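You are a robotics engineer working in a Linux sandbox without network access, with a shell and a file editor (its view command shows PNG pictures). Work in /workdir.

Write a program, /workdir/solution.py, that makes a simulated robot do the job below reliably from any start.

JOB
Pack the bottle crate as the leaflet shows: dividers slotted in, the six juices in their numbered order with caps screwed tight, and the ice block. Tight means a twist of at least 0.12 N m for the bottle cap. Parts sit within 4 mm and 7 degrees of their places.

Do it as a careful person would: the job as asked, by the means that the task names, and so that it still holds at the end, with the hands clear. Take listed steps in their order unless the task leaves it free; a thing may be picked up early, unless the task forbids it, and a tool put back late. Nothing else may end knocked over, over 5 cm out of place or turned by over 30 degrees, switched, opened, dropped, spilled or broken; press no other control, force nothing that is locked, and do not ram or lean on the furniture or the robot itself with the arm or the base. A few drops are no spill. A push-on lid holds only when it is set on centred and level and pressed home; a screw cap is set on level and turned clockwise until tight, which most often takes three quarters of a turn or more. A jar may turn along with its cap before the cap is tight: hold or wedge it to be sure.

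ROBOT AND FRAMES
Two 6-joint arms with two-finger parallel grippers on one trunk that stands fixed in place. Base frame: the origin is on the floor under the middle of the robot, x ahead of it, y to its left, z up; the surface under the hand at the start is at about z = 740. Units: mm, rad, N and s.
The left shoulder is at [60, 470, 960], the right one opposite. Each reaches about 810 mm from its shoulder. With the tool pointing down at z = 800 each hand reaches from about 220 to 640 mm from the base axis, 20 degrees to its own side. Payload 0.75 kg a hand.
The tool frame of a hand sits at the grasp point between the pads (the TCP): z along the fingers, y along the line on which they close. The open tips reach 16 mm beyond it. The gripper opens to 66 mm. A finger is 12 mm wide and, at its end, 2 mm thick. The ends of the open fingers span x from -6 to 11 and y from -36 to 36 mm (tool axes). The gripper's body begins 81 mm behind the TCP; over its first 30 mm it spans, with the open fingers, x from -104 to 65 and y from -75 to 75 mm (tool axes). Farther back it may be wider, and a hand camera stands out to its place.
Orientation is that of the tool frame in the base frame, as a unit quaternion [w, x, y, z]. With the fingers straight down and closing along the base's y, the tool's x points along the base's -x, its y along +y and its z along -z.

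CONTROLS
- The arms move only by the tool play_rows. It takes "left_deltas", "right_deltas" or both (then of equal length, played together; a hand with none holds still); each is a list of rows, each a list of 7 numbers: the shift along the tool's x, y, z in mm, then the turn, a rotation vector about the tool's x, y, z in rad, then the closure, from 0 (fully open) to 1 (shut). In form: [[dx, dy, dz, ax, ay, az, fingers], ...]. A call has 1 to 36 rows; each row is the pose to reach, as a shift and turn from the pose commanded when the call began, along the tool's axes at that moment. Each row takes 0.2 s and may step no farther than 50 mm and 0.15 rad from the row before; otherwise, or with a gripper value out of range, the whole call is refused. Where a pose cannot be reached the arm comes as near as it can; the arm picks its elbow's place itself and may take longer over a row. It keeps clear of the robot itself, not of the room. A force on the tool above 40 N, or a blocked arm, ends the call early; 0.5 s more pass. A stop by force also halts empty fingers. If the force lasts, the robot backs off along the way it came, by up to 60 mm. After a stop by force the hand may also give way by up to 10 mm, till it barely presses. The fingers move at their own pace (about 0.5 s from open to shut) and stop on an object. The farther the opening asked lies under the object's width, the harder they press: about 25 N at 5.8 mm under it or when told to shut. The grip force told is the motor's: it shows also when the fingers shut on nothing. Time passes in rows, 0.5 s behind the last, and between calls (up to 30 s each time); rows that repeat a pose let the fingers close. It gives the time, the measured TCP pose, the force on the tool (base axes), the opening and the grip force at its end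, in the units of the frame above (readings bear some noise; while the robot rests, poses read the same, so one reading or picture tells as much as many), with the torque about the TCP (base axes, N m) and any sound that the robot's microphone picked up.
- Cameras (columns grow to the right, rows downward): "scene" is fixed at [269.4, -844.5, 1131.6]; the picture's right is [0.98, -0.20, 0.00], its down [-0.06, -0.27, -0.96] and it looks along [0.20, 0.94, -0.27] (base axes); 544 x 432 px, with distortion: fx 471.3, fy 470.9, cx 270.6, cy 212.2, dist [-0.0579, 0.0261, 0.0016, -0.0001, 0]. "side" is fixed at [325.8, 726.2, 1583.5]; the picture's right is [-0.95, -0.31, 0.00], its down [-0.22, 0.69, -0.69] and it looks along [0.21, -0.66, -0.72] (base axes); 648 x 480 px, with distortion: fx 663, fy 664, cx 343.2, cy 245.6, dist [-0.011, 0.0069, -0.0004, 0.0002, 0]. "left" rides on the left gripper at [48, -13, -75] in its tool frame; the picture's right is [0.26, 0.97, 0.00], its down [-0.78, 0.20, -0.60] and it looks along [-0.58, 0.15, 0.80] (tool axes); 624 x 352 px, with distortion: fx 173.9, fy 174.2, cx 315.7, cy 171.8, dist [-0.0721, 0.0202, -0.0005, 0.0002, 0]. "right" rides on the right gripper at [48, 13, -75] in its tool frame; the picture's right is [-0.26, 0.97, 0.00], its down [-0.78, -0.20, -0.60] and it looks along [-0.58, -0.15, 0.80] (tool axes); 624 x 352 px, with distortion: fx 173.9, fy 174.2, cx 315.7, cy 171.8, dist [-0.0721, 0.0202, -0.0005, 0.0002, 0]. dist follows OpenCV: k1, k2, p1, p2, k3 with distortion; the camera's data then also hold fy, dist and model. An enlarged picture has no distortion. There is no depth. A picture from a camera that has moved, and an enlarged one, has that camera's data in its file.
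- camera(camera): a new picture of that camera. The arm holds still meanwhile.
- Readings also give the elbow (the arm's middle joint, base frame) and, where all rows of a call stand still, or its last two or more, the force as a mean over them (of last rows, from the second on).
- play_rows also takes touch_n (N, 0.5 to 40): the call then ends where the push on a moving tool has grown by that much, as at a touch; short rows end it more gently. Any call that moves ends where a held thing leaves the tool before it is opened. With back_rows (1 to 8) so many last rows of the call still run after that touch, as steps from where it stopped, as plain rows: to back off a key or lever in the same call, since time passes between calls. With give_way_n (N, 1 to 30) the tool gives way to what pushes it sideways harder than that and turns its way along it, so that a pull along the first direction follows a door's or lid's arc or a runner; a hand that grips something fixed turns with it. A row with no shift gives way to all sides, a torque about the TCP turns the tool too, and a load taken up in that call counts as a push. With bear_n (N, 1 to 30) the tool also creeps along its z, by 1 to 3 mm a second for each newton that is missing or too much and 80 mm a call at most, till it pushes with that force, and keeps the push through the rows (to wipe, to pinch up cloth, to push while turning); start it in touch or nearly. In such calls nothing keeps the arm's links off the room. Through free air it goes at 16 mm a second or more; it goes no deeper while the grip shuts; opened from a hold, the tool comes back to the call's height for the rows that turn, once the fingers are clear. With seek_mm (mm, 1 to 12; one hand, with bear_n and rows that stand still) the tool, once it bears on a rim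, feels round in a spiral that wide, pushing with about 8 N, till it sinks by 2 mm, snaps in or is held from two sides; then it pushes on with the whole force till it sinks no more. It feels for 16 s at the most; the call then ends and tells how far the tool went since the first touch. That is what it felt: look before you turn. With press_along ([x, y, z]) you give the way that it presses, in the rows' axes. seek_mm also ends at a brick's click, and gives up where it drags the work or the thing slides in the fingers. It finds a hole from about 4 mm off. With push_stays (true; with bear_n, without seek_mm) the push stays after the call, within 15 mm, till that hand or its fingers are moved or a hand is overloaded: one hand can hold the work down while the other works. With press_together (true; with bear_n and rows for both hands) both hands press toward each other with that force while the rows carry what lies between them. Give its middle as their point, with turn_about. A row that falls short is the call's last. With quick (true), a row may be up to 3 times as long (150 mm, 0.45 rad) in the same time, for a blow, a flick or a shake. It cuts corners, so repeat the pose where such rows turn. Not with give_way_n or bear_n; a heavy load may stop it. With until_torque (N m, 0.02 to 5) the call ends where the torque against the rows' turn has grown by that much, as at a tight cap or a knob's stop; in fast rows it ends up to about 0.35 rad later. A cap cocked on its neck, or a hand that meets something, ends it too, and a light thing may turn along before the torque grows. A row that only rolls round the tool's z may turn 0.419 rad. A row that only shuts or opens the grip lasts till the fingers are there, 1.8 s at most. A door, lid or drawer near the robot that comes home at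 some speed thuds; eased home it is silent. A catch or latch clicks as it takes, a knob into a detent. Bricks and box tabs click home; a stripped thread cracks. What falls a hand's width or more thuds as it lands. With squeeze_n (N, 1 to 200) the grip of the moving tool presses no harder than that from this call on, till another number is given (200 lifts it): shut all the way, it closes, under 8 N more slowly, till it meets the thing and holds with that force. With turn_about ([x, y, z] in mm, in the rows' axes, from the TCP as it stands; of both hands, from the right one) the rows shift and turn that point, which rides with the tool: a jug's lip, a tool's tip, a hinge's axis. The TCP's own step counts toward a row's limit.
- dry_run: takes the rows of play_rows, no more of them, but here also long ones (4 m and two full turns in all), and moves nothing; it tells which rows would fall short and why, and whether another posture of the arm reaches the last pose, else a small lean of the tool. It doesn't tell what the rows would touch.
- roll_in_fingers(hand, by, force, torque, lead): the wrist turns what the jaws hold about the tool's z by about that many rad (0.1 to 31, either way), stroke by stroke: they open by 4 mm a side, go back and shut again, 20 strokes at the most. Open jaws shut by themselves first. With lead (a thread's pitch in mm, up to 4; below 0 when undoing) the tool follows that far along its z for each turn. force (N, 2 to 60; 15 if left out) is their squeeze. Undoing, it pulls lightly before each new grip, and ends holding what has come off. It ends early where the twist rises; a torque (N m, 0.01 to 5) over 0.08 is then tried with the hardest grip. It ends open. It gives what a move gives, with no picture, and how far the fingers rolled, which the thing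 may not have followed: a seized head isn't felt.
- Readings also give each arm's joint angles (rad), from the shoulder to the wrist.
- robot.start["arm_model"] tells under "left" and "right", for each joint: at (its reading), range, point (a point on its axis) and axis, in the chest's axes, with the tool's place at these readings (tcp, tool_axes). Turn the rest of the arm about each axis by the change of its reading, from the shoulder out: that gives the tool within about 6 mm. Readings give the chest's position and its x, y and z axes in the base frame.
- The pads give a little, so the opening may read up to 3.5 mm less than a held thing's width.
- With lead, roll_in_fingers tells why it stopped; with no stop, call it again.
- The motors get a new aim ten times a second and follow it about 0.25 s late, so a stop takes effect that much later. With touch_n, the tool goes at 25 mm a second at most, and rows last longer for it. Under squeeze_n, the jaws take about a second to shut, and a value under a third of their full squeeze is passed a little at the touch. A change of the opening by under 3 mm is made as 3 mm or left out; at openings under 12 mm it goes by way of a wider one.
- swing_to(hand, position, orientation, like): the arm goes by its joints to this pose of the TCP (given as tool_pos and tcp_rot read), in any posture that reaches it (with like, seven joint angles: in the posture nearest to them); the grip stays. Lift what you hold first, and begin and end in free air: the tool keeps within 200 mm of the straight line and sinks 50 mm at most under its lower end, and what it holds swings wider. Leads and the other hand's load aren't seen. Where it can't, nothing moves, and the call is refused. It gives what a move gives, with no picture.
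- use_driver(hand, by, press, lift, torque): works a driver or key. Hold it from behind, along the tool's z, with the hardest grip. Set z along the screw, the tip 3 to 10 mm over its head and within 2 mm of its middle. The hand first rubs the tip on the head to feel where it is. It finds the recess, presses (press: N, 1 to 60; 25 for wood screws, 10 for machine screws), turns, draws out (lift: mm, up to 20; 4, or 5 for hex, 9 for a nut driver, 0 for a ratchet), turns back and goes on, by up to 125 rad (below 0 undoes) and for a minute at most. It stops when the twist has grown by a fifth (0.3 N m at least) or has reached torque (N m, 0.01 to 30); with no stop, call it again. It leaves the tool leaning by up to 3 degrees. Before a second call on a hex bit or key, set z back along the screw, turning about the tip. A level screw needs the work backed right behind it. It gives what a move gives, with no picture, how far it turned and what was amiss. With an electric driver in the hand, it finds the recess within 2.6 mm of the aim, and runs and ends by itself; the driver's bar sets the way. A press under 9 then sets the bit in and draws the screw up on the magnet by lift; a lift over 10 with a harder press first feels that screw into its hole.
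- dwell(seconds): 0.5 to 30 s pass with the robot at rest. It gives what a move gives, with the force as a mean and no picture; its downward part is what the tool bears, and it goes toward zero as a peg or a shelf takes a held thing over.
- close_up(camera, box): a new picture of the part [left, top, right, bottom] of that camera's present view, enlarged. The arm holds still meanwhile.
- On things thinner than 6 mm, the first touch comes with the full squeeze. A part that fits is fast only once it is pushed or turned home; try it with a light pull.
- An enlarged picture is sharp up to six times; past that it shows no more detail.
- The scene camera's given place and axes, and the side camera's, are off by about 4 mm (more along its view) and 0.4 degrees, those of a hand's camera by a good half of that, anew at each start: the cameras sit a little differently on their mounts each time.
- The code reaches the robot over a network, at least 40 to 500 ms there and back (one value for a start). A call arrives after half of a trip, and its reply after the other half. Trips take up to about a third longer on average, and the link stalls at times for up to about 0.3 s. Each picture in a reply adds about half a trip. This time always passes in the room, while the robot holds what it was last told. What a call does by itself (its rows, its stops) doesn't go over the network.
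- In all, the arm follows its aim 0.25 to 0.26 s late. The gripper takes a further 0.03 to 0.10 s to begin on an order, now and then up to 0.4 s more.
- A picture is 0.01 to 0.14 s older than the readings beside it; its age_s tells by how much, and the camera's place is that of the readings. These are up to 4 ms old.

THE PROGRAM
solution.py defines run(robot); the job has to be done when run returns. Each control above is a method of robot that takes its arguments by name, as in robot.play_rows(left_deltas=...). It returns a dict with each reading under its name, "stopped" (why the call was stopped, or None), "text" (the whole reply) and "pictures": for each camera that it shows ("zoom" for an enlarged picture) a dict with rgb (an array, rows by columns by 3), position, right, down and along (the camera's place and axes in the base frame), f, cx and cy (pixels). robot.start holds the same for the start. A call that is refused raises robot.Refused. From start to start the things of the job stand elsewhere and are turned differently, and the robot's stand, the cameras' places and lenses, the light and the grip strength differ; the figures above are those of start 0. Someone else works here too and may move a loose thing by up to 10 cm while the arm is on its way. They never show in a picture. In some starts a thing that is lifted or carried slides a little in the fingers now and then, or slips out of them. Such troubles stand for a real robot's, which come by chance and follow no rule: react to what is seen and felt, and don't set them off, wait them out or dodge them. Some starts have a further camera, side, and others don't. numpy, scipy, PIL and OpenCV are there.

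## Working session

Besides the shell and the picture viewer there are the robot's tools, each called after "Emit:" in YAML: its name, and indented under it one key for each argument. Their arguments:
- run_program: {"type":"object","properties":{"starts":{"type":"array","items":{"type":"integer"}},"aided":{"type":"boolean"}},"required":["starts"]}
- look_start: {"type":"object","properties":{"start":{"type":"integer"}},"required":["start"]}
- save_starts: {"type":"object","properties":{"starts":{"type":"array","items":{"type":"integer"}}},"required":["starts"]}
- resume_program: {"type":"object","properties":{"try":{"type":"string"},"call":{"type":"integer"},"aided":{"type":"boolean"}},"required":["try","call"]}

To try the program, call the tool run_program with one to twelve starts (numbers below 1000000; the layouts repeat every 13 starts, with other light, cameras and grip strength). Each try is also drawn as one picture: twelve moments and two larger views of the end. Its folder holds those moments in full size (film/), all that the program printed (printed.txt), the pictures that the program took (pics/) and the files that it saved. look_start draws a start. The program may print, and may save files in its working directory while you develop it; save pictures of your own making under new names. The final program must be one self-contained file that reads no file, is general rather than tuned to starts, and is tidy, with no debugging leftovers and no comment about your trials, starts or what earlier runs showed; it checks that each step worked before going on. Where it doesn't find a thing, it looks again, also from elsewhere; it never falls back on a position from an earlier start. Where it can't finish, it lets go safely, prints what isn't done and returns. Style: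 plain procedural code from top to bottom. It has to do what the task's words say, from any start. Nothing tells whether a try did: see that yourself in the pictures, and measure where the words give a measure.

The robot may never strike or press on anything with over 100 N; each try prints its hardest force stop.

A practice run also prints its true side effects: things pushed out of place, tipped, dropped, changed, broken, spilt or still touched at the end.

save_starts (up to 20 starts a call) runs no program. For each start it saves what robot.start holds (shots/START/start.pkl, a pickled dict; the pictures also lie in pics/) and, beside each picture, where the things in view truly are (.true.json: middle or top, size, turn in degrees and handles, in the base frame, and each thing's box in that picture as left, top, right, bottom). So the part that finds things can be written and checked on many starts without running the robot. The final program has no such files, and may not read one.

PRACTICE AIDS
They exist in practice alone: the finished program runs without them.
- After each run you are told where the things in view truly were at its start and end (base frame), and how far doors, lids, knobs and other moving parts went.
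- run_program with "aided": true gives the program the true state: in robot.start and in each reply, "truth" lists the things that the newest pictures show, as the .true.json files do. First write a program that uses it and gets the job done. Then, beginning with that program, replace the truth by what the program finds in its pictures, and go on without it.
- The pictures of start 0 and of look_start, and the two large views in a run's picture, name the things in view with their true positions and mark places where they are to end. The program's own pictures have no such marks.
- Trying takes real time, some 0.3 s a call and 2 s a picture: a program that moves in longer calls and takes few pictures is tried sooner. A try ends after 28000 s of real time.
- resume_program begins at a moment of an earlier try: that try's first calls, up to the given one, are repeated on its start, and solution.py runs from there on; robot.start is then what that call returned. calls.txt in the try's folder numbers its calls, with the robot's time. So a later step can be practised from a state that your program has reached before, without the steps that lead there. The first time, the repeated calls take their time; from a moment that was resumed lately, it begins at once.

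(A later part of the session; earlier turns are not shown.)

View /workdir/runs/058_start107/film.png

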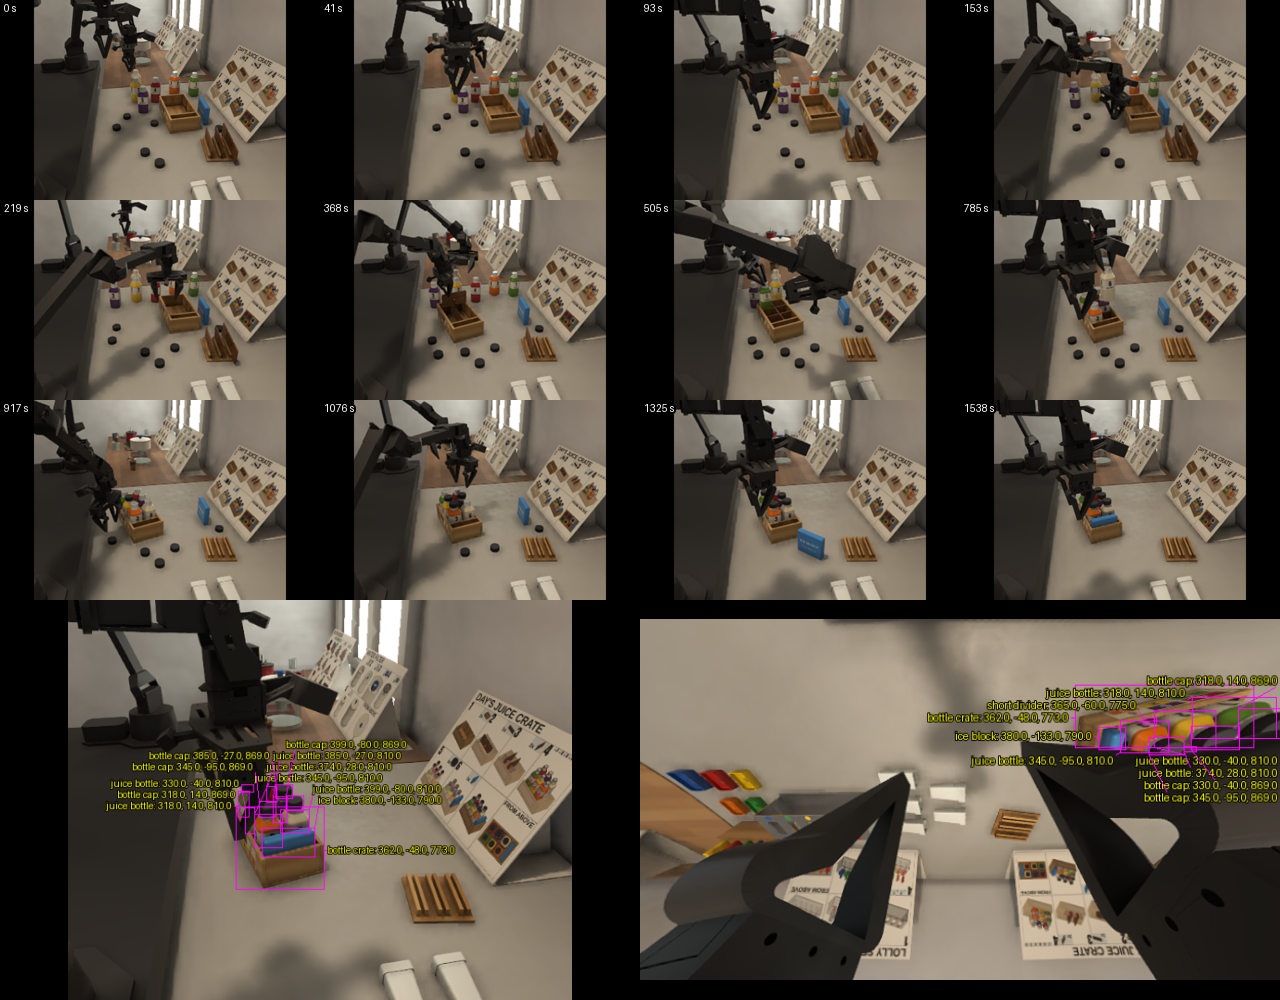

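Emit:
run_program:
  starts: [112,113,114,115]

```text
start 112: the program ran to its end; ended at 1494 s after 891 calls; force stops 0; side effects: none; picture: runs/059_start112/film.png
truly, at the start (base frame, mm): bottle crate middle [517.0, -5.0, 773.0], turned -95.0 degrees; long divider middle [602.0, -311.0, 775.0], turned -73.0 degrees; short divider middle [533.0, -333.0, 775.0], turned -73.0 degrees; short divider middle [568.0, -322.0, 775.0], turned -73.0 degrees; ice block middle [510.0, -173.0, 784.0], turned -16.0 degrees; juice bottle middle [478.0, 196.0, 804.0], turned -129.0 degrees; juice bottle middle [341.0, 181.0, 804.0], turned 55.0 degrees; juice bottle middle [347.0, 81.0, 804.0], turned -97.0 degrees; juice bottle middle [607.0, 187.0, 804.0], turned 88.0 degrees; juice bottle middle [391.0, 261.0, 804.0], turned 24.0 degrees; juice bottle middle [682.0, 242.0, 804.0], turned 141.0 degrees; bottle cap middle [278.0, -189.0, 748.0], turned 95.0 degrees; bottle cap middle [432.0, -279.0, 748.0], turned -59.0 degrees; bottle cap middle [439.0, -357.0, 748.0], turned 84.0 degrees; bottle cap middle [626.0, 39.0, 748.0], turned 76.0 degrees; bottle cap middle [636.0, -114.0, 748.0], turned 70.0 degrees
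truly, at the end (base frame, mm): bottle crate middle [303.0, -41.0, 773.0], turned -94.0 degrees; long divider middle [303.0, -24.0, 775.0], turned -94.0 degrees; short divider middle [302.0, -53.0, 775.0], turned -4.0 degrees; short divider middle [306.0, 3.0, 775.0], turned -4.0 degrees; ice block middle [510.0, -173.0, 784.0], turned -16.0 degrees; juice bottle middle [280.0, 32.0, 810.0], turned 179.0 degrees; juice bottle middle [277.0, -21.0, 810.0], turned 86.0 degrees; juice bottle middle [273.0, -78.0, 810.0], turned -95.0 degrees; juice bottle middle [335.0, 31.0, 810.0], turned 87.0 degrees; juice bottle middle [331.0, -26.0, 810.0], turned -1.0 degrees; juice bottle middle [328.0, -81.0, 810.0], turned 86.0 degrees; bottle cap middle [273.0, -78.0, 869.0], turned -60.0 degrees; bottle cap middle [277.0, -21.0, 869.0], turned 41.0 degrees; bottle cap middle [280.0, 32.0, 869.0], turned -154.0 degrees; bottle cap middle [335.0, 31.0, 869.0], turned 86.0 degrees; bottle cap middle [655.0, -47.0, 748.0], turned 65.0 degrees
Setback: the cap 2 is not where it was last seen.
Setback: there is no spot for the cap 2.
Setback: there is no spot for the cap 2.
Setback: there is no spot for the cap 2.
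Setback: there is no spot for the cap 2.
Not done: the ice is not in the crate; the bottle 5 has no tight cap.

start 113: the program ran to its end; ended at 1504 s after 985 calls; force stops 0; side effects: none; picture: runs/059_start113/film.png
truly, at the start (base frame, mm): bottle crate middle [516.0, 124.0, 773.0], turned -84.0 degrees; long divider middle [662.0, -64.0, 775.0], turned -85.0 degrees; short divider middle [590.0, -71.0, 775.0], turned -85.0 degrees; short divider middle [626.0, -68.0, 775.0], turned -85.0 degrees; ice block middle [655.0, 164.0, 784.0], turned -77.0 degrees; juice bottle middle [539.0, 344.0, 804.0], turned -123.0 degrees; juice bottle middle [635.0, 352.0, 804.0], turned 32.0 degrees; juice bottle middle [716.0, 426.0, 804.0], turned 12.0 degrees; juice bottle middle [608.0, 439.0, 804.0], turned 134.0 degrees; juice bottle middle [441.0, 314.0, 804.0], turned 116.0 degrees; juice bottle middle [271.0, 260.0, 804.0], turned 128.0 degrees; bottle cap middle [342.0, 178.0, 748.0], turned 116.0 degrees; bottle cap middle [237.0, -40.0, 748.0], turned 68.0 degrees; bottle cap middle [319.0, 60.0, 748.0], turned 43.0 degrees; bottle cap middle [514.0, -162.0, 748.0], turned -69.0 degrees; bottle cap middle [386.0, 90.0, 748.0], turned 14.0 degrees
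truly, at the end (base frame, mm): bottle crate middle [346.0, -12.0, 773.0], turned -69.0 degrees; long divider middle [341.0, 3.0, 775.0], turned -69.0 degrees; short divider middle [351.0, -23.0, 775.0], turned -159.0 degrees; short divider middle [331.0, 30.0, 775.0], turned -159.0 degrees; ice block middle [376.0, -92.0, 790.0], turned 21.0 degrees; juice bottle middle [294.0, 48.0, 810.0], turned -159.0 degrees; juice bottle middle [313.0, -6.0, 810.0], turned 20.0 degrees; juice bottle middle [335.0, -59.0, 810.0], turned -69.0 degrees; juice bottle middle [348.0, 66.0, 810.0], turned 111.0 degrees; juice bottle middle [368.0, 15.0, 810.0], turned 111.0 degrees; juice bottle middle [388.0, -39.0, 810.0], turned 110.0 degrees; bottle cap middle [294.0, 48.0, 869.0], turned 170.0 degrees; bottle cap middle [335.0, -59.0, 869.0], turned 41.0 degrees; bottle cap middle [348.0, 66.0, 869.0], turned 115.0 degrees; bottle cap middle [313.0, -6.0, 869.0], turned 27.0 degrees; bottle cap middle [368.0, 15.0, 869.0], turned 99.0 degrees
The crate is packed.

start 114: the program ran to its end; ended at 1719 s after 1034 calls; force stops 0; side effects: none; picture: runs/059_start114/film.png
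truly, at the start (base frame, mm): bottle crate middle [573.0, 170.0, 773.0], turned 178.0 degrees; long divider middle [594.0, -175.0, 775.0], turned -105.0 degrees; short divider middle [524.0, -157.0, 775.0], turned -105.0 degrees; short divider middle [559.0, -166.0, 775.0], turned -105.0 degrees; ice block middle [775.0, 401.0, 784.0], turned 27.0 degrees; juice bottle middle [391.0, 215.0, 804.0], turned -103.0 degrees; juice bottle middle [413.0, 89.0, 804.0], turned 83.0 degrees; juice bottle middle [468.0, 8.0, 804.0], turned 121.0 degrees; juice bottle middle [357.0, 342.0, 804.0], turned 66.0 degrees; juice bottle middle [540.0, 349.0, 804.0], turned -160.0 degrees; juice bottle middle [673.0, 306.0, 804.0], turned 52.0 degrees; bottle cap middle [295.0, 125.0, 748.0], turned -119.0 degrees; bottle cap middle [623.0, -55.0, 748.0], turned -26.0 degrees; bottle cap middle [378.0, -62.0, 748.0], turned 8.0 degrees; bottle cap middle [358.0, 152.0, 748.0], turned 82.0 degrees; bottle cap middle [386.0, 29.0, 748.0], turned 93.0 degrees
truly, at the end (base frame, mm): bottle crate middle [371.0, -43.0, 773.0], turned 118.0 degrees; long divider middle [379.0, -57.0, 775.0], turned -62.0 degrees; short divider middle [365.0, -32.0, 775.0], turned -152.0 degrees; short divider middle [392.0, -82.0, 775.0], turned -152.0 degrees; ice block middle [331.0, 33.0, 790.0], turned 28.0 degrees; juice bottle middle [430.0, -91.0, 810.0], turned -151.0 degrees; juice bottle middle [405.0, -44.0, 810.0], turned 118.0 degrees; juice bottle middle [376.0, 6.0, 810.0], turned 118.0 degrees; juice bottle middle [380.0, -119.0, 810.0], turned 30.0 degrees; juice bottle middle [353.0, -70.0, 810.0], turned -152.0 degrees; juice bottle middle [326.0, -21.0, 810.0], turned 29.0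 degrees; bottle cap middle [376.0, 6.0, 869.0], turned -48.0 degrees; bottle cap middle [353.0, -70.0, 869.0], turned 76.0 degrees; bottle cap middle [430.0, -91.0, 869.0], turned 29.0 degrees; bottle cap middle [326.0, -21.0, 869.0], turned 133.0 degrees; bottle cap middle [405.0, -44.0, 869.0], turned 93.0 degrees
Setback: the cap did not go on the bottle 6.
The crate is packed.

start 115: the program ran to its end; ended at 1317 s after 913 calls; force stops 0; side effects: none; picture: runs/059_start115/film.png
truly, at the start (base frame, mm): bottle crate middle [492.0, -92.0, 773.0], turned 91.0 degrees; long divider middle [645.0, -322.0, 775.0], turned -98.0 degrees; short divider middle [574.0, -312.0, 775.0], turned -98.0 degrees; short divider middle [610.0, -317.0, 775.0], turned -98.0 degrees; ice block middle [631.0, -48.0, 784.0], turned -159.0 degrees; juice bottle middle [618.0, 152.0, 804.0], turned 116.0 degrees; juice bottle middle [375.0, 93.0, 804.0], turned 159.0 degrees; juice bottle middle [653.0, 34.0, 804.0], turned -97.0 degrees; juice bottle middle [681.0, 238.0, 804.0], turned -85.0 degrees; juice bottle middle [458.0, 97.0, 804.0], turned -168.0 degrees; juice bottle middle [515.0, 253.0, 804.0], turned 42.0 degrees; bottle cap middle [343.0, -288.0, 748.0], turned -57.0 degrees; bottle cap middle [649.0, -113.0, 748.0], turned 165.0 degrees; bottle cap middle [491.0, -248.0, 748.0], turned 64.0 degrees; bottle cap middle [388.0, -398.0, 748.0], turned -172.0 degrees; bottle cap middle [499.0, -336.0, 748.0], turned -137.0 degrees
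truly, at the end (base frame, mm): bottle crate middle [303.0, -60.0, 773.0], turned 90.0 degrees; long divider middle [303.0, -76.0, 775.0], turned -91.0 degrees; short divider middle [303.0, -49.0, 775.0], turned 180.0 degrees; short divider middle [302.0, -104.0, 775.0], turned -180.0 degrees; ice block middle [306.0, 25.0, 790.0], turned -1.0 degrees; juice bottle middle [330.0, -132.0, 810.0], turned 91.0 degrees; juice bottle middle [332.0, -77.0, 810.0], turned 179.0 degrees; juice bottle middle [330.0, -19.0, 810.0], turned 179.0 degrees; juice bottle middle [274.0, -131.0, 810.0], turned -90.0 degrees; juice bottle middle [276.0, -75.0, 810.0], turned -179.0 degrees; juice bottle middle [276.0, -21.0, 810.0], turned 3.0 degrees; bottle cap middle [274.0, -131.0, 869.0], turned 20.0 degrees; bottle cap middle [276.0, -21.0, 869.0], turned -51.0 degrees; bottle cap middle [330.0, -19.0, 869.0], turned 152.0 degrees; bottle cap middle [332.0, -77.0, 869.0], turned -69.0 degrees; bottle cap middle [276.0, -75.0, 869.0], turned -40.0 degrees
The crate is packed.
```

```bash
cd /workdir && grep -n "no spot" src/*; grep -n "^def " solution.py | awk -F'[ (]' '{printf "%s%s ", $1, $2} END {print ""}'; tail -40 runs/059_start112/calls.txt
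```

```text
src/pc_hands.py:177:        raise NoRoom(f"there is no spot for the {name}")
src/pz_job.py:555:    raise Trouble(f"there is no spot for the {name}")
33:defrot_y 38:defrot_z 43:defrot 47:defrotvec 55:defpose 63:defshift 67:defupright 71:definv 75:defapply 79:defnudge 85:defbetween 89:defnorm 93:defcross 97:defwrap 101:defyaw_of 105:deftilt_of 109:defangle_between 113:deftool_at 131:defchain 142:defforward 146:definverse 181:defblock 185:defcentred 211:deffinger_blocks 216:defsegment 223:deffinger_edges 234:defoutline 246:deffacing 253:defrounded_silhouette 265:defbox_edges 277:defplate_edges 288:defcrate_edges 294:defrack_edges 309:defedges_of 346:defpixels 351:defin_frame 356:defgrid_pixels 365:deflookup 370:defgradients 377:defhidden 388:defunhidden 406:defseen_edges 412:defproject_edges 420:defmatch_edges 435:deffit 483:defedge_maps 499:defsweep 540:defconnect 549:defcall 557:defwidth 561:defjoints 569:deftool 573:defjoint_loads 581:deftoo_heavy 585:defusual_sag_and_friction 592:defsag_and_friction 597:deflearn 605:defplay 631:defin_short_steps 639:deffollow 660:deffix_aim 671:defslide 681:defsettle 688:defset_fingers 696:defcamera_pose 700:defhand_blocks 704:defzoom 714:defzoom_on 730:defcorners 735:deflooking_at 757:deffinger_balls 766:defthing_balls 778:defmoved_balls 782:defarm_balls 789:defgap_to_things 803:defgap_to_room 811:defgap_to_clutter 819:defgap_between_arms 823:defcoarse_arm 828:defothers_than 832:defclearance 839:defwrist_of 843:defswung 849:defwithin_reach 856:defjoint_path 870:defways 886:deffind_way 908:defloaded_fingers 913:defresting_pose 917:defsend_to_rest 922:defmake_room 929:deftravel 955:defnew_thing 959:defmeasure_mount 971:defsight_crate 984:defsearch_crate 989:defcalibrate 1024:defrefresh 1040:defring 1054:deftable_grid 1059:defcolours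 1081:defcolour_votes 1093:deflikely_places 1112:defviews_of 1121:defcandidates 1148:defsurvey_views 1160:deflevel 1164:deffirst_sight_of_crate 1173:defcalibration_poses 1187:defcalibrate_on_crate 1209:deffind_dividers 1217:deffind_all 1234:deffind_clutter 1251:deffind_rest 1263:deflook_round 1281:defgone 1285:defput_down 1293:defbest_fit 1307:deffixed_view 1313:defheld_things 1320:defin_the_way 1324:defrefind 1339:deflook_at 1348:defview_poses 1362:defsight_of 1370:defbest_sight 1378:defwatch 1407:deflook_into_crate 1423:defsquared 1430:deffit_held 1447:deffit_standing 1454:defrefine_together 1461:defstill_holds 1465:defmeasure_held 1486:deffind_near 1500:deflook_again 1523:defpinch 1527:defnew_grip 1531:defedge_grips 1537:defround_grips 1555:deflean_of 1559:defraised 1563:defbacked 1567:defstrain 1578:defcoming_to 1584:defis_loose 1588:defobstacles 1594:defcrowding 1603:defbest_first 1616:defempty_hands 1620:defdrawing_in 1638:defplan_move 1680:defapproach 1701:deftake_hold 1710:defpick 1725:defcarry 1730:deftool_for 1734:deflet_go 1744:defset_down 1764:defreach_to 1768:defnearest_hand 1772:defseat_places 1778:defusers_of 1789:defwith_room 1804:defroom_to_take 1816:defset_aside 1855:deffree_the_shut_in 1865:defswept 1874:defaround 1878:deftilted 1884:defplan_slide 1915:defslide_thing 1941:defawkwardness 1955:defclear_and_slide 1970:defbring_crate_near 1984:defseats_for 1989:defbring_rack_near 2007:defrack_displacement 2013:defreturn_rack 2025:defseat_pose 2031:defoff_seat 2035:defhold_at 2039:defcheck_held 2047:defline_up 2061:deflower 2068:deffoot_over 2075:defpass_rim 2088:defease_down 2094:defenter 2108:defseat_error 2120:defplan_into_crate 2127:defnote_packed 2132:defpress_home 2150:defput_in_crate 2181:defroll_of 2186:deftwist 2196:defover_cap 2202:defregrip 2211:deffeels_tight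 2216:deftighten 2231:defstraighten 2243:defcap_height 2254:defplan_cap 2258:defhook_over 2283:defwound_back 2288:defset_cap_on 2306:defgrip_cap 2313:defscrew_tight 2333:defgo_back_to_cap 2344:defpacked 2348:defcap_of 2352:defcapped 2356:deftake_for_crate 2372:defpack 2377:defupright_hands 2383:defcap_next_bottle 2407:defpack_crate 2431:defback_off 2452:defput_back 2473:defnote_lost 2483:defrecover 2496:deffinish 2511:defrun 
852 1415.2 s play_rows
853 1416.1 s play_rows
854 1419.1 s play_rows
855 1419.3 s close_up
856 1421.7 s play_rows
857 1421.9 s close_up
858 1424.2 s play_rows
859 1424.4 s close_up
860 1426.5 s play_rows
861 1426.8 s close_up
862 1430.0 s play_rows
863 1430.2 s close_up
864 1432.5 s play_rows
865 1432.7 s close_up
866 1435.1 s play_rows
867 1435.3 s close_up
868 1437.5 s play_rows
869 1437.8 s close_up
870 1452.3 s play_rows
871 1453.3 s play_rows
872 1456.4 s play_rows
873 1456.7 s close_up
874 1459.0 s play_rows
875 1459.2 s close_up
876 1461.3 s play_rows
877 1461.6 s close_up
878 1463.7 s play_rows
879 1463.9 s close_up
880 1467.2 s play_rows
881 1467.4 s close_up
882 1469.8 s play_rows
883 1470.0 s close_up
884 1472.1 s play_rows
885 1472.4 s close_up
886 1474.5 s play_rows
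887 1474.8 s close_up
888 1488.9 s play_rows
889 1490.9 s play_rows
890 1491.8 s play_rows
891 1493.6 s play_rows
```

View /workdir/runs/059_start112/film.png

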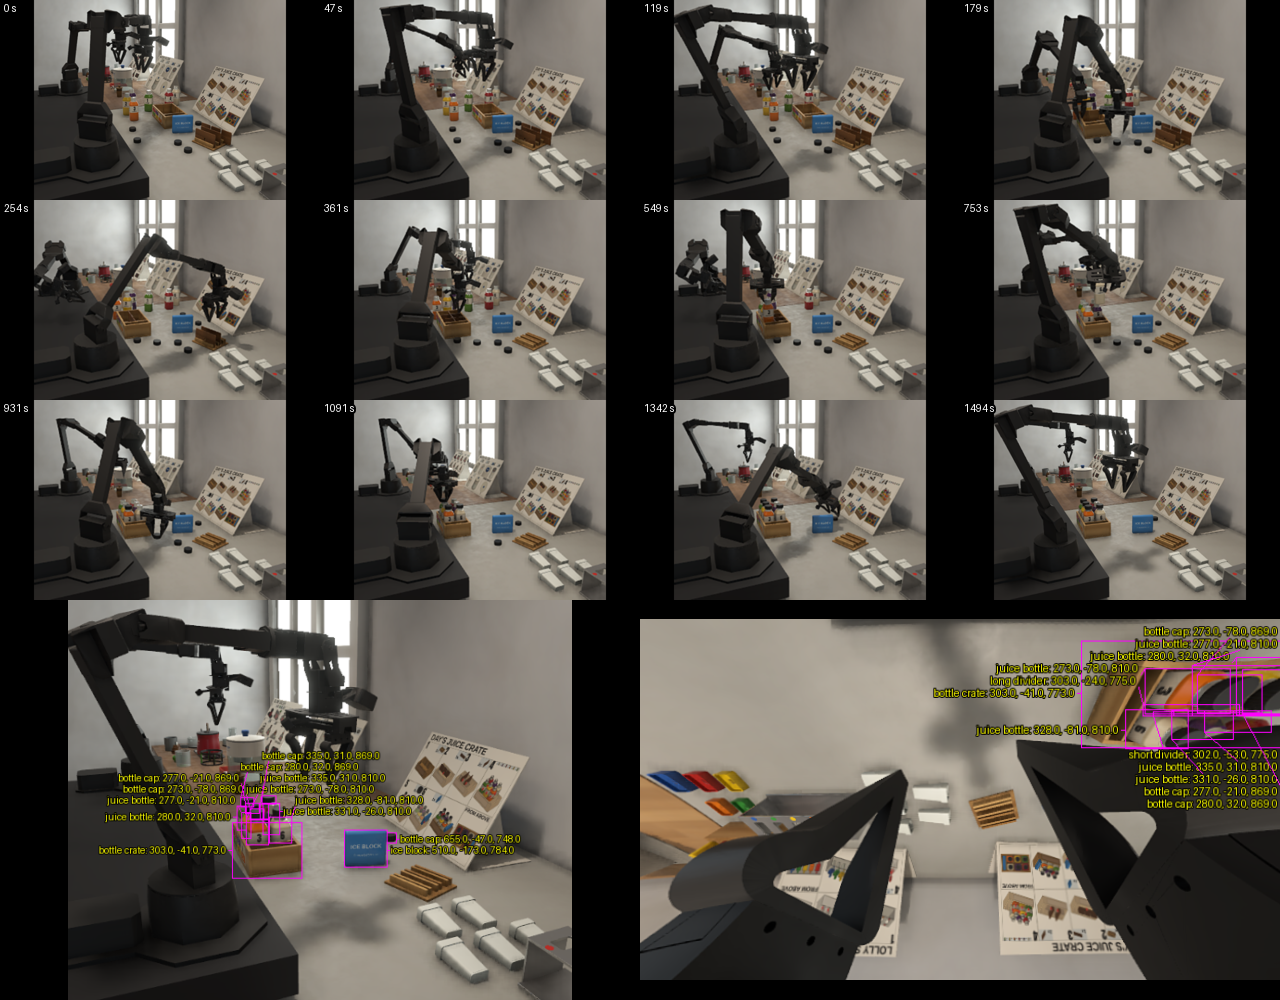

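```bash
cd /workdir && sed -n 1523,1865p solution.py
```

```text
def pinch(point, heading, lean, aside=FINGER_X):
    return tool_at(point, heading, lean) @ shift(-aside, 0, -PAD)


def new_grip(kind, T, cost, askew=None):
    return dict(T=T, approach=T if askew is None else askew, cost=cost, opening=THICKNESS[kind] + SPARE[kind] if askew is None else OPENING)


def edge_grips(kind, frame, places, z):
    """Grips on the top edge of a plate that stands along the frame's x."""
    return [new_grip(kind, frame @ pinch((x, 0, z - 2 * lean), heading, s * lean), lean + lean ** 2 + abs(x) / 150 + 0.3 * (s < 0))
            for x in places for heading in (0, PI) for lean in LEANS for s in ((1, -1) if lean else (1,))]


def round_grips(kind, tips, ahead, aside):
    """Grips from all sides that have the lowest corner of the fingertips at this height."""
    return [new_grip(kind, pose(rot_z(heading)) @ pinch((ahead * math.sin(lean), 0, tips + 6 * math.cos(lean) + 8 * math.sin(lean)), 0, lean,
                                                      FINGER_X if lean else aside), lean + lean ** 2)
            for heading in np.radians(np.arange(0, 360, 15)) for lean in LEANS]


GRIPS = {"bottle": round_grips("bottle", 110.5, 4.0, FINGER_X), "cap": round_grips("cap", 3.0, 2.0, 1.2),
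         "long": edge_grips("long", np.eye(4), (0, -50, 50), 48), "short": edge_grips("short", np.eye(4), (0, -28, 28), 48),
         "ice": edge_grips("ice", np.eye(4), (0, -20, 20), 79),
         "crate": [grip for frame, places in ((shift(0, -58, 0), (-72, -16, 40)), (shift(0, 58, 0), (-72, -16, 40)),
                                              (upright(-102, 0, 0, PI / 2), (-28, 28)), (upright(102, 0, 0, PI / 2), (-25, 0, 25)))
                   for grip in edge_grips("crate", frame, places, 52)],
         "rack": [grip for y in (-36, 36) for grip in edge_grips("rack", shift(0, y, 0), (0, -30, 30), 16)]}
GRIPS["ice"] += [new_grip("ice", pinch((x, 0, 74), heading, lean), 1 + lean + 2 * abs(skew), pinch((x, 0, 74), heading + skew, lean))
                 for x in (0, -20, 20) for heading in (0, PI) for lean in LEANS[2:] for skew in np.radians([-40, -27, -14, 14, 27, 40])]


def lean_of(T):
    return PI - tilt_of(T)


def raised(T, height):
    return shift(0, 0, height) @ T


def backed(T, distance=BACK_OFF):
    return T @ shift(0, 0, -distance)


def strain(hand, poses):
    """How awkward these tool poses are for the arm; None if it can't take one of them."""
    worst = 0.0
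    for T in poses:
        q = inverse(hand, T, REACH - 3)
        if q is None:
            return None
        worst = max(worst, max(0.75 - q[2], 0) + max(0.6 - q[4], 0) + 0.1 * abs(q[5]) + 0.5 * max(abs(q[5]) - 2.2, 0) + 0.1 * abs(q[3]))
    return worst


def coming_to(hand, T, opening, back=BACK_OFF):
    """Balls that cover the arm while it comes to T along its fingers."""
    fingers = finger_balls(opening)
    return np.vstack([arm_balls(hand, inverse(hand, backed(T, d), np.inf), fingers) for d in (0, 8, 20, back)])


def is_loose(thing):
    return thing["kind"] in ("cap", "bottle", "ice") and not thing.get("base") and not thing.get("waiting")


def obstacles(balls, things, gap):
    """The things that the balls come too near, the tall ones first; None if one of them can't be set aside."""
    near = sorted((thing for thing in things if gap_to_things(balls, [thing], gap) < gap), key=lambda thing: -HEIGHT[thing["kind"]])
    return [thing["name"] for thing in near] if all(map(is_loose, near)) else None


def crowding(balls, things):
    """The cost of the narrowest gap round the balls, and the things to be set aside first; None if there is no room."""
    near = obstacles(balls, things, 2.5)
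    if near is None or gap_to_room(balls) < 2.5:
        return None
    gap = min(gap_to_things(balls, [thing for thing in things if thing["name"] not in near], 8.0), gap_to_room(balls))
    return 0.06 * (8 - gap) + 0.03 * max(15 - gap_to_clutter(balls), 0) + 2.0 * len(near), near


def best_first(options, examine):
    """Options in the order of their cost, where examine adds a cost that is slow to tell, or None to drop one."""
    heap = [(option["cost"], i, False) for i, option in enumerate(options)]
    heapq.heapify(heap)
    while heap:
        cost, i, examined = heapq.heappop(heap)
        extra = None if examined else examine(options[i])
        if examined:
            yield dict(options[i], cost=cost)
        elif extra is not None:
            heapq.heappush(heap, (cost + extra, i, True))


def empty_hands(hands=SIDE):
    return [hand for hand in hands if not arms[hand]["held"]]


def drawing_in(hand, name, grip, things):
    """A shift along the table to where the arm can lift the thing, the balls on that way and what stands in it; or None."""
    T, kind, choices = world[name]["T"] @ grip["approach"], world[name]["kind"], []
    inward = (SHOULDER[hand] - T[:3, 3]) * (1, 1, 0)
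    for turn in (0, 0.35, -0.35, 0.7, -0.7):
        steps = [d * rot_z(turn) @ inward / norm(inward) for d in range(0, 200, 10)]
        steps = steps[:1 + sum(too_heavy(hand, shift(*step) @ T, name) for step in steps)]
        if len(steps) == 1:
            return np.zeros(3), np.zeros((0, 4)), []
        path = [inverse(hand, shift(*step) @ T) for step in steps[1:]]
        if all(q is not None for q in path):
            balls = np.vstack([arm_balls(hand, q, loaded_fingers(THICKNESS[kind], kind, grip["T"])) for q in path])
            near = obstacles(balls, things, 7)
            if near is not None and gap_to_room(balls) > 2.5:
                choices.append((steps[-1], balls, near))
    return min(choices, key=lambda choice: len(choice[2]), default=None)


def plan_move(name, goals, rise, max_lean=1.0, max_drop=0.0, hands=SIDE):
    """Hand, grip and goal for taking a thing to one of the goals from so high above it; None if there are none."""
    thing, others, options, starts = world[name], others_than(name), [], {}
    kind = thing["kind"]
    for hand in empty_hands(hands):
        for i, grip in enumerate(GRIPS[kind]):
            T = thing["T"] @ grip["approach"]
            first = strain(hand, (T, backed(T), raised(T, LIFT))) if lean_of(grip["T"]) <= max_lean else None
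            for goal in goals if first is not None else ():
                G = goal @ grip["T"]
                second = strain(hand, (G, raised(G, rise), backed(G, 45)))
                if second is not None and not too_heavy(hand, G, name):
                    turn = abs(wrap(yaw_of(goal) - yaw_of(thing["T"])))
                    options.append(dict(name=name, hand=hand, grip=grip, key=(hand, i), goal=goal,
                                        cost=grip["cost"] + first + second + 0.05 * turn))

    def examine(option):
        hand, grip = option["hand"], option["grip"]
        if option["key"] not in starts:
            balls = coming_to(hand, thing["T"] @ grip["approach"], grip["opening"])
            first = crowding(balls, others + [dict(thing, waiting=True)])
            starts[option["key"]] = balls, first, first and drawing_in(hand, name, grip, others)
        balls, first, drawn = starts[option["key"]]
        for drop in np.arange(0, max_drop + 1, 3.0) if drawn else ():
            at_goal = coming_to(hand, raised(option["goal"] @ grip["T"], drop), THICKNESS[kind] + (6 if drop else 10), 45)
            second = crowding(at_goal, others)
            if second:
                option.update(drop=drop, draw=drawn[0], obstacles=first[1] + drawn[2] + second[1], balls=np.vstack([balls, drawn[1], at_goal]))
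                return first[0] + second[0] + 0.02 * drop + norm(drawn[0]) / 150 + 2.0 * len(drawn[2])
        return None

    for option in itertools.islice(best_first(options, examine), 12):
        hand, grip = option["hand"], option["grip"]
        lifted = inverse(hand, raised(shift(*option["draw"]) @ thing["T"] @ grip["approach"], LIFT))
        fingers, things = loaded_fingers(THICKNESS[kind], kind, grip["T"]), others_than(name, *option["obstacles"])
        if lifted is not None and find_way(hand, lifted, raised(option["goal"] @ grip["T"], rise), fingers, things):
            return option
    return None


# ---------------------------------------------------------------- picking up and setting down

def approach(hand, name, grip):
    """Bring the open fingers round a thing, by a last look at it."""
    before = world[name]["T"]
    if width(hand) < OPENING - 3:
        set_fingers(hand, OPENING)
    travel(hand, backed(before @ grip["approach"]))
    if not look_at(hand, name):
        raise gone(name)
    T = world[name]["T"]
    turn = yaw_of(before) if world[name]["kind"] in ("bottle", "cap") else yaw_of(T)
    anchor = apply(grip["approach"], (0, 0, PAD))
    goal = pose(rot_z(turn), apply(T, anchor) - rot_z(turn) @ anchor) @ grip["approach"]
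    arms[hand]["closure"] = 1 - grip["opening"] / OPENING
    slide(hand, backed(goal, 0.6 * BACK_OFF), 12)
    free = not slide(hand, goal, 12) and (inv(goal) @ tool(hand))[2, 3] > -6
    if free:
        settle(hand, goal, 1.0, 2)
    if not free or norm(tool(hand)[:3, 3] - goal[:3, 3]) > 6:
        raise Trouble(f"the fingers met something at the {name}")


def take_hold(hand, name, thickness):
    if name in BOTTLES:
        for spare in (10, 6, 2):
            set_fingers(hand, thickness + spare)
    opening = set_fingers(hand, 0)
    if not max(thickness - 5, 0.4) < opening < thickness + 6:
        raise gone(name)


def pick(plan):
    hand, name, grip = plan["hand"], plan["name"], plan["grip"]
    approach(hand, name, grip)
    thing = world[name]
    held = inv(thing["T"]) @ tool(hand) @ inv(grip["approach"]) @ grip["T"]
    take_hold(hand, name, THICKNESS[thing["kind"]])
    thing.pop("base", None)
    held = held @ shift(0, -(held[:3, 3] @ held[:3, 1]), 0)
    origin = level(shift(*plan["draw"]) @ tool(hand) @ inv(held), thing["T"][2, 3])
    arms[hand].update(held=name, grip=held, plan=dict(plan, origin=origin))
    if plan["draw"].any():
        carry(hand, raised(shift(*plan["draw"]) @ tool(hand), 14), 6, False)
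    carry(hand, within_reach(hand, raised(tool(hand), LIFT)), 10)


def carry(hand, goal, step, free=True):
    if slide(hand, goal, step, free):
        raise Trouble(f"the {arms[hand]['held']} was held up")


def tool_for(hand, T):
    return T @ arms[hand]["grip"]


def let_go(hand, spare):
    """Open the fingers and draw the hand back."""
    name = arms[hand]["held"]
    held_things()
    arms[hand].update(held=None, grip=None)
    set_fingers(hand, width(hand) + spare)
    slide(hand, within_reach(hand, backed(tool(hand), 45)), 15)
    return name


def set_down(hand, goal):
    """Stand what the hand holds on the table."""
    travel(hand, tool_for(hand, raised(goal, 25)))
    if arms[hand]["held"] not in CAPS:
        measure_held(hand)
    carry(hand, tool_for(hand, raised(goal, 8)), 12)
    for depth in (3, 8, 13):
        carry(hand, tool_for(hand, raised(goal, -depth)), 4, False)
        if held_things()[0]["T"][2, 3] > goal[2, 3] - depth + 1.5:
            break
    if held_things()[0]["T"][2, 3] > goal[2, 3] + 16:
        raise Trouble(f"the {arms[hand]['held']} did not come down on the table")
    carry(hand, tool(hand), 4, False)
    name = let_go(hand, 16)
    put_down(name, level(world[name]["T"]))


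UPRIGHT_REACH = 568.0


def reach_to(hand, point):
    return norm((np.asarray(point) - SHOULDER[hand])[:2])


def nearest_hand(point):
    return min(SIDE, key=lambda hand: reach_to(hand, point))


def seat_places(crate, kind):
    if kind in SEATS:
        return [apply(crate, seat[:3, 3]) for seat in SEATS[kind]]
    return [apply(crate, (x, y, 0)) for x, y in CELLS.values()]


def users_of(name, crate):
    """The hands that can put this thing into a crate in that pose."""
    places = seat_places(crate, world[name]["kind"])
    if name in BOTTLES:
        place = places[BOTTLES.index(name)]
        return [hand for hand in SIDE if reach_to(hand, place) < 640 or hand == nearest_hand(place)]
    if name in CAPS:
        return [hand for hand in SIDE if sum(reach_to(hand, p) < UPRIGHT_REACH for p in places) > 2] or list(SIDE)
    return [min(SIDE, key=lambda hand: sum(reach_to(hand, p) for p in places))]


def with_room(name, planner, crate):
    """The planner's plan for a thing, once all that is in its way has been set aside."""
    world[name]["waiting"] = True
    try:
        for _ in range(8):
            plan = planner()
            if plan is None or not plan["obstacles"]:
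                return plan
            first = plan["obstacles"][0]
            set_aside(first, users_of(first, crate), crate, plan["balls"])
        return None
    finally:
        world[name]["waiting"] = False


def room_to_take(thing, hands, crate, max_lean=1.0):
    """Whether one of the hands gets at the thing with the crate in this pose and full."""
    full = [dict(kind="crate", T=crate)] + [dict(kind="bottle", T=crate @ shift(x, y, FLOOR + 4)) for x, y in CELLS.values()]
    for hand, grip in itertools.product(hands, GRIPS[thing["kind"]]):
        T = thing["T"] @ grip["approach"]
        if lean_of(T) <= max_lean and strain(hand, (T, backed(T))) is not None:
            balls = coming_to(hand, T, grip["opening"])
            if min(gap_to_things(balls, full + [world["rack"]]), gap_to_room(balls)) > 7:
                return True
    return False


def set_aside(name, users, crate, keep_clear=np.zeros((0, 4))):
    """Move a thing to a free spot off the crate's place, where one of these hands can take it from above, or else nearer to them."""
    thing, others = world[name], others_than(name) + [dict(name="place", kind="crate", T=crate)]
    radius = {"cap": 48, "bottle": 52, "ice": 74}[thing["kind"]]
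    here, near_spots, half_way = thing["T"][:3, 3], [], []
    for spot in table_grid((450, 0), (200, 460), 20):
        reach = min(reach_to(hand, spot) for hand in users)
        stretch = min(max(reach_to(hand, spot), reach_to(hand, here) - 30) for hand in SIDE)
        option = dict(spot=spot, reach=reach, cost=norm(spot - here) / 400 + max(reach - 510, 0) / 100 + max(stretch - 590, 0) / 80)
        if reach > 270 and stretch < 760 and spot[0] > PLATFORM[0] + radius + 15 and norm(spot - here) > 40:
            if reach < 565:
                near_spots.append(option)
            elif reach < min(690, min(reach_to(hand, here) for hand in users) - 50):
                half_way.append(option)

    def examine(option):
        column = np.array([(*option["spot"][:2], TABLE + z, 0) for z in (8, 60, HEIGHT[thing["kind"]]) if z <= HEIGHT[thing["kind"]]])
        gap = min(gap_to_things(column, others, 200), gap_to_clutter(column), gap_between_arms(column, keep_clear) if len(keep_clear) else 200)
        max_lean = 0.01 if name in CAPS and option["reach"] < 565 else 1.0
        if gap > radius and room_to_take(dict(thing, T=upright(*option["spot"], yaw_of(thing["T"]))), users, crate, max_lean):
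            return max(radius + 25 - gap, 0) / 100
        return None

    def planner(spots):
        best = None
        for tried, option in enumerate(itertools.islice(best_first(spots, examine), 40)):
            plan = plan_move(name, [upright(*option["spot"], yaw_of(thing["T"]) + turn) for turn in np.radians(np.arange(0, 360, 45))], 25)
            best = plan if plan and (best is None or len(plan["obstacles"]) < len(best["obstacles"])) else best
            if best and (not best["obstacles"] or tried > 3):
                break
        return best

    plan = with_room(name, lambda: planner(near_spots) or planner(half_way), crate)
    if plan is None:
        raise NoRoom(f"there is no spot for the {name}")
    pick(plan)
    set_down(plan["hand"], plan["goal"])


def free_the_shut_in(crate):
    """Set aside what no hand would get at once the crate is in this pose and full."""
    for thing in others_than():
        if is_loose(thing) and not room_to_take(thing, SIDE, crate):
            with contextlib.suppress(NoRoom):
                set_aside(thing["name"], users_of(thing["name"], crate), crate)


# ---------------------------------------------------------------- sliding the crate and the rack

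def swept(name, goal):
```

```bash
cd /workdir && sed -n 2340,2525p solution.py
```

```text
# ---------------------------------------------------------------- the job

def packed(name):
    return world.get(name, {}).get("base") == "crate"


def cap_of(bottle):
    return next((name for name, thing in world.items() if thing.get("base") == bottle), None)


def capped(bottle):
    return world.get(cap_of(bottle), {}).get("tight", False)


def take_for_crate(name, seat):
    """Pick a thing up for its seat; if no hand can do both in one go, bring the thing nearer first."""
    for last_try in (False, False, True):
        plan = with_room(name, lambda: plan_into_crate(name, seat), world["crate"]["T"])
        if plan or last_try:
            break
        if world[name].get("base") == "rack":
            bring_rack_near()
        else:
            set_aside(name, users_of(name, world["crate"]["T"]), world["crate"]["T"])
    if plan is None:
        raise Trouble(f"no hand can put the {name} in")
    pick(plan)
    return plan


def pack(name, seat):
    if not packed(name):
        put_in_crate(next((arm["plan"] for arm in arms.values() if arm["held"] == name), None) or take_for_crate(name, seat))


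def upright_hands(name):
    """The hands that reach a thing with their fingers straight down."""
    place, reach = world[name]["T"][:3, 3], UPRIGHT_REACH + 12 * (name in CAPS)
    return [hand for hand in SIDE if reach_to(hand, place) < reach] or [nearest_hand(place)]


def cap_next_bottle():
    """Cap the bottle and take the cap that leave the most choice for the rest."""

    def effort(choice):
        bottle, cap, hand = choice
        far = reach_to(hand, world[cap]["T"][:3, 3])
        return (5 * (far > UPRIGHT_REACH + 12) + 5 * (hand not in upright_hands(cap))
                + len(upright_hands(bottle)) + 0.5 * len(upright_hands(cap)) + far / 1000)

    choices = sorted(((bottle, cap, hand) for bottle in BOTTLES if not cap_of(bottle) for hand in upright_hands(bottle)
                      for cap in CAPS if not world[cap].get("base")), key=effort)
    plans = ((plan_cap(*choice), choice) for choice in choices if effort(choice) < 5)
    bottle, cap, hand = next((choice for plan, choice in plans if plan and not plan["obstacles"]), choices[0])
    for last_try in (False, False, True):
        plan = with_room(cap, lambda: plan_cap(bottle, cap, hand), world["crate"]["T"])
        if plan or last_try:
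            break
        set_aside(cap, [hand], world["crate"]["T"])
    if plan is None:
        raise Trouble(f"no hand can cap the {bottle}")
    set_cap_on(plan, bottle)
    screw_tight(hand, bottle)


def pack_crate():
    """All the steps that are not done yet, in the leaflet's order."""
    bring_crate_near()
    if len(empty_hands()) == 2:
        free_the_shut_in(world["crate"]["T"])
    for name, seat in zip(DIVIDERS, SEATS["long"] + SEATS["short"]):
        pack(name, seat)
    for name, (x, y) in zip(BOTTLES, CELLS.values()):
        pack(name, shift(x, y, FLOOR))
    while not all(map(capped, BOTTLES)):
        loose = next((bottle for bottle in BOTTLES if cap_of(bottle) and not capped(bottle)), None)
        if loose:
            go_back_to_cap(loose)
        else:
            cap_next_bottle()
    pack("ice", SEATS["ice"][0])
    return_rack()


# ---------------------------------------------------------------- setbacks and the end

SETBACKS, REPEATS = 16, 4


def back_off(hand):
    """Take a hand clear of the things: upward with what it holds, else with opened fingers."""
    arm = arms[hand]
    if arm["held"] and not still_holds(hand):
        held_things()
        world[arm["held"]]["lost"] = arm["plan"]
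        arm.update(held=None, grip=None)
    if arm["held"]:
        foot = corners(held_things()[0])[:, 2].min()
        over_crate = gap_to_things(moved_balls(held_things()[0]["T"], THING_BALLS[held_things()[0]["kind"]]) * (1, 1, 0, 0) + (0, 0, TABLE, 0),
                                   [world["crate"]]) < 10
        clear = TABLE + (FLOOR + RISE[held_things()[0]["kind"]] if over_crate else LIFT)
        if foot < clear:
            slide(hand, within_reach(hand, raised(tool(hand), clear - foot)), 10)
        return
    if tool(hand)[2, 3] < TABLE + 180:
        set_fingers(hand, width(hand) + 10)
        slide(hand, within_reach(hand, backed(tool(hand))), 15)
    set_fingers(hand, OPENING)


def put_back(hand):
    """Stand what the hand holds where it was taken, or else on the nearest free spot."""
    arm, origin = arms[hand], arms[hand]["plan"]["origin"]
    name, kind = arm["held"], world[arm["held"]]["kind"]
    if name in CAPS:
        arm["grip"] = arm["plan"]["grip"]["T"]
    spots = sorted(table_grid(origin[:2, 3], (240, 240), 24), key=lambda spot: norm(spot - origin[:3, 3]))[1:]
    for goal in [origin] + [upright(*spot, yaw_of(origin)) for spot in spots]:
        G, balls = tool_for(hand, goal), moved_balls(goal, THING_BALLS[kind])
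        if strain(hand, (raised(G, -2), raised(G, 25))) is None or too_heavy(hand, shift(*0.03 * (SHOULDER[hand] - G[:3, 3])) @ G, name):
            continue
        room = min(gap_to_things(np.vstack([balls, coming_to(hand, G, width(hand) + 16)]), others_than()),
                   gap_to_clutter(balls) + 15 * (goal is origin))
        free = room > (2 if goal is origin else 15)
        if free and find_way(hand, joints(hand), raised(G, 25), loaded_fingers(width(hand), kind, arm["grip"]), others_than()):
            set_down(hand, goal)
            set_fingers(hand, OPENING)
            return
    raise Trouble(f"there is no spot for the {name}")


def note_lost(name, plan):
    """A thing that left the fingers over its seat may have fallen into it; a divider else falls back into the rack."""
    hand, seat = plan["hand"], plan.get("seat")
    over_seat = seat is not None and norm((world["crate"]["T"] @ seat - world[name]["T"])[:2, 3]) < 15
    if over_seat and (plan.get("entered") or seat_error(hand, name, seat) is not None):
        note_packed(name, seat)
    elif name in DIVIDERS:
        world[name].update(base="rack", T=world["rack"]["T"] @ world[name]["seat"])


def recover():
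    """Free the hands, but for a divider that can't be stood on the table, and find all things anew."""
    for hand in SIDE:
        back_off(hand)
    for hand, arm in arms.items():
        if arm["held"] and arm["held"] not in DIVIDERS:
            put_back(hand)
    for name in list(world):
        if "lost" in world[name]:
            note_lost(name, world[name].pop("lost"))
    look_again()


def finish():
    for hand in SIDE:
        try:
            back_off(hand)
            if arms[hand]["held"]:
                put_back(hand)
            travel(hand, resting_pose(hand))
        except Exception as trouble:
            print(f"The {hand} hand stays where it is: {trouble}.")
    undone = ([f"the {name} is not in the crate" for name in DIVIDERS + BOTTLES + ["ice"] if not packed(name)]
              + [f"the {name} has no tight cap" for name in BOTTLES if not capped(name)]
              + ["the rack is not back in its place"] * ("rack" in world and rack_displacement() > 1.1))
    print("Not done: " + "; ".join(undone) + "." if undone else "The crate is packed.")


def run(robot):
    connect(robot)
    setbacks = []
    while len(setbacks) < SETBACKS and not any(setbacks.count(text) >= REPEATS for text in setbacks):
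        try:
            if "crate" not in world:
                look_round()
            else:
                recover()
            pack_crate()
            break
        except Exception as trouble:
            setbacks.append(str(trouble))
            print(f"Setback: {trouble}.")
    finish()
```

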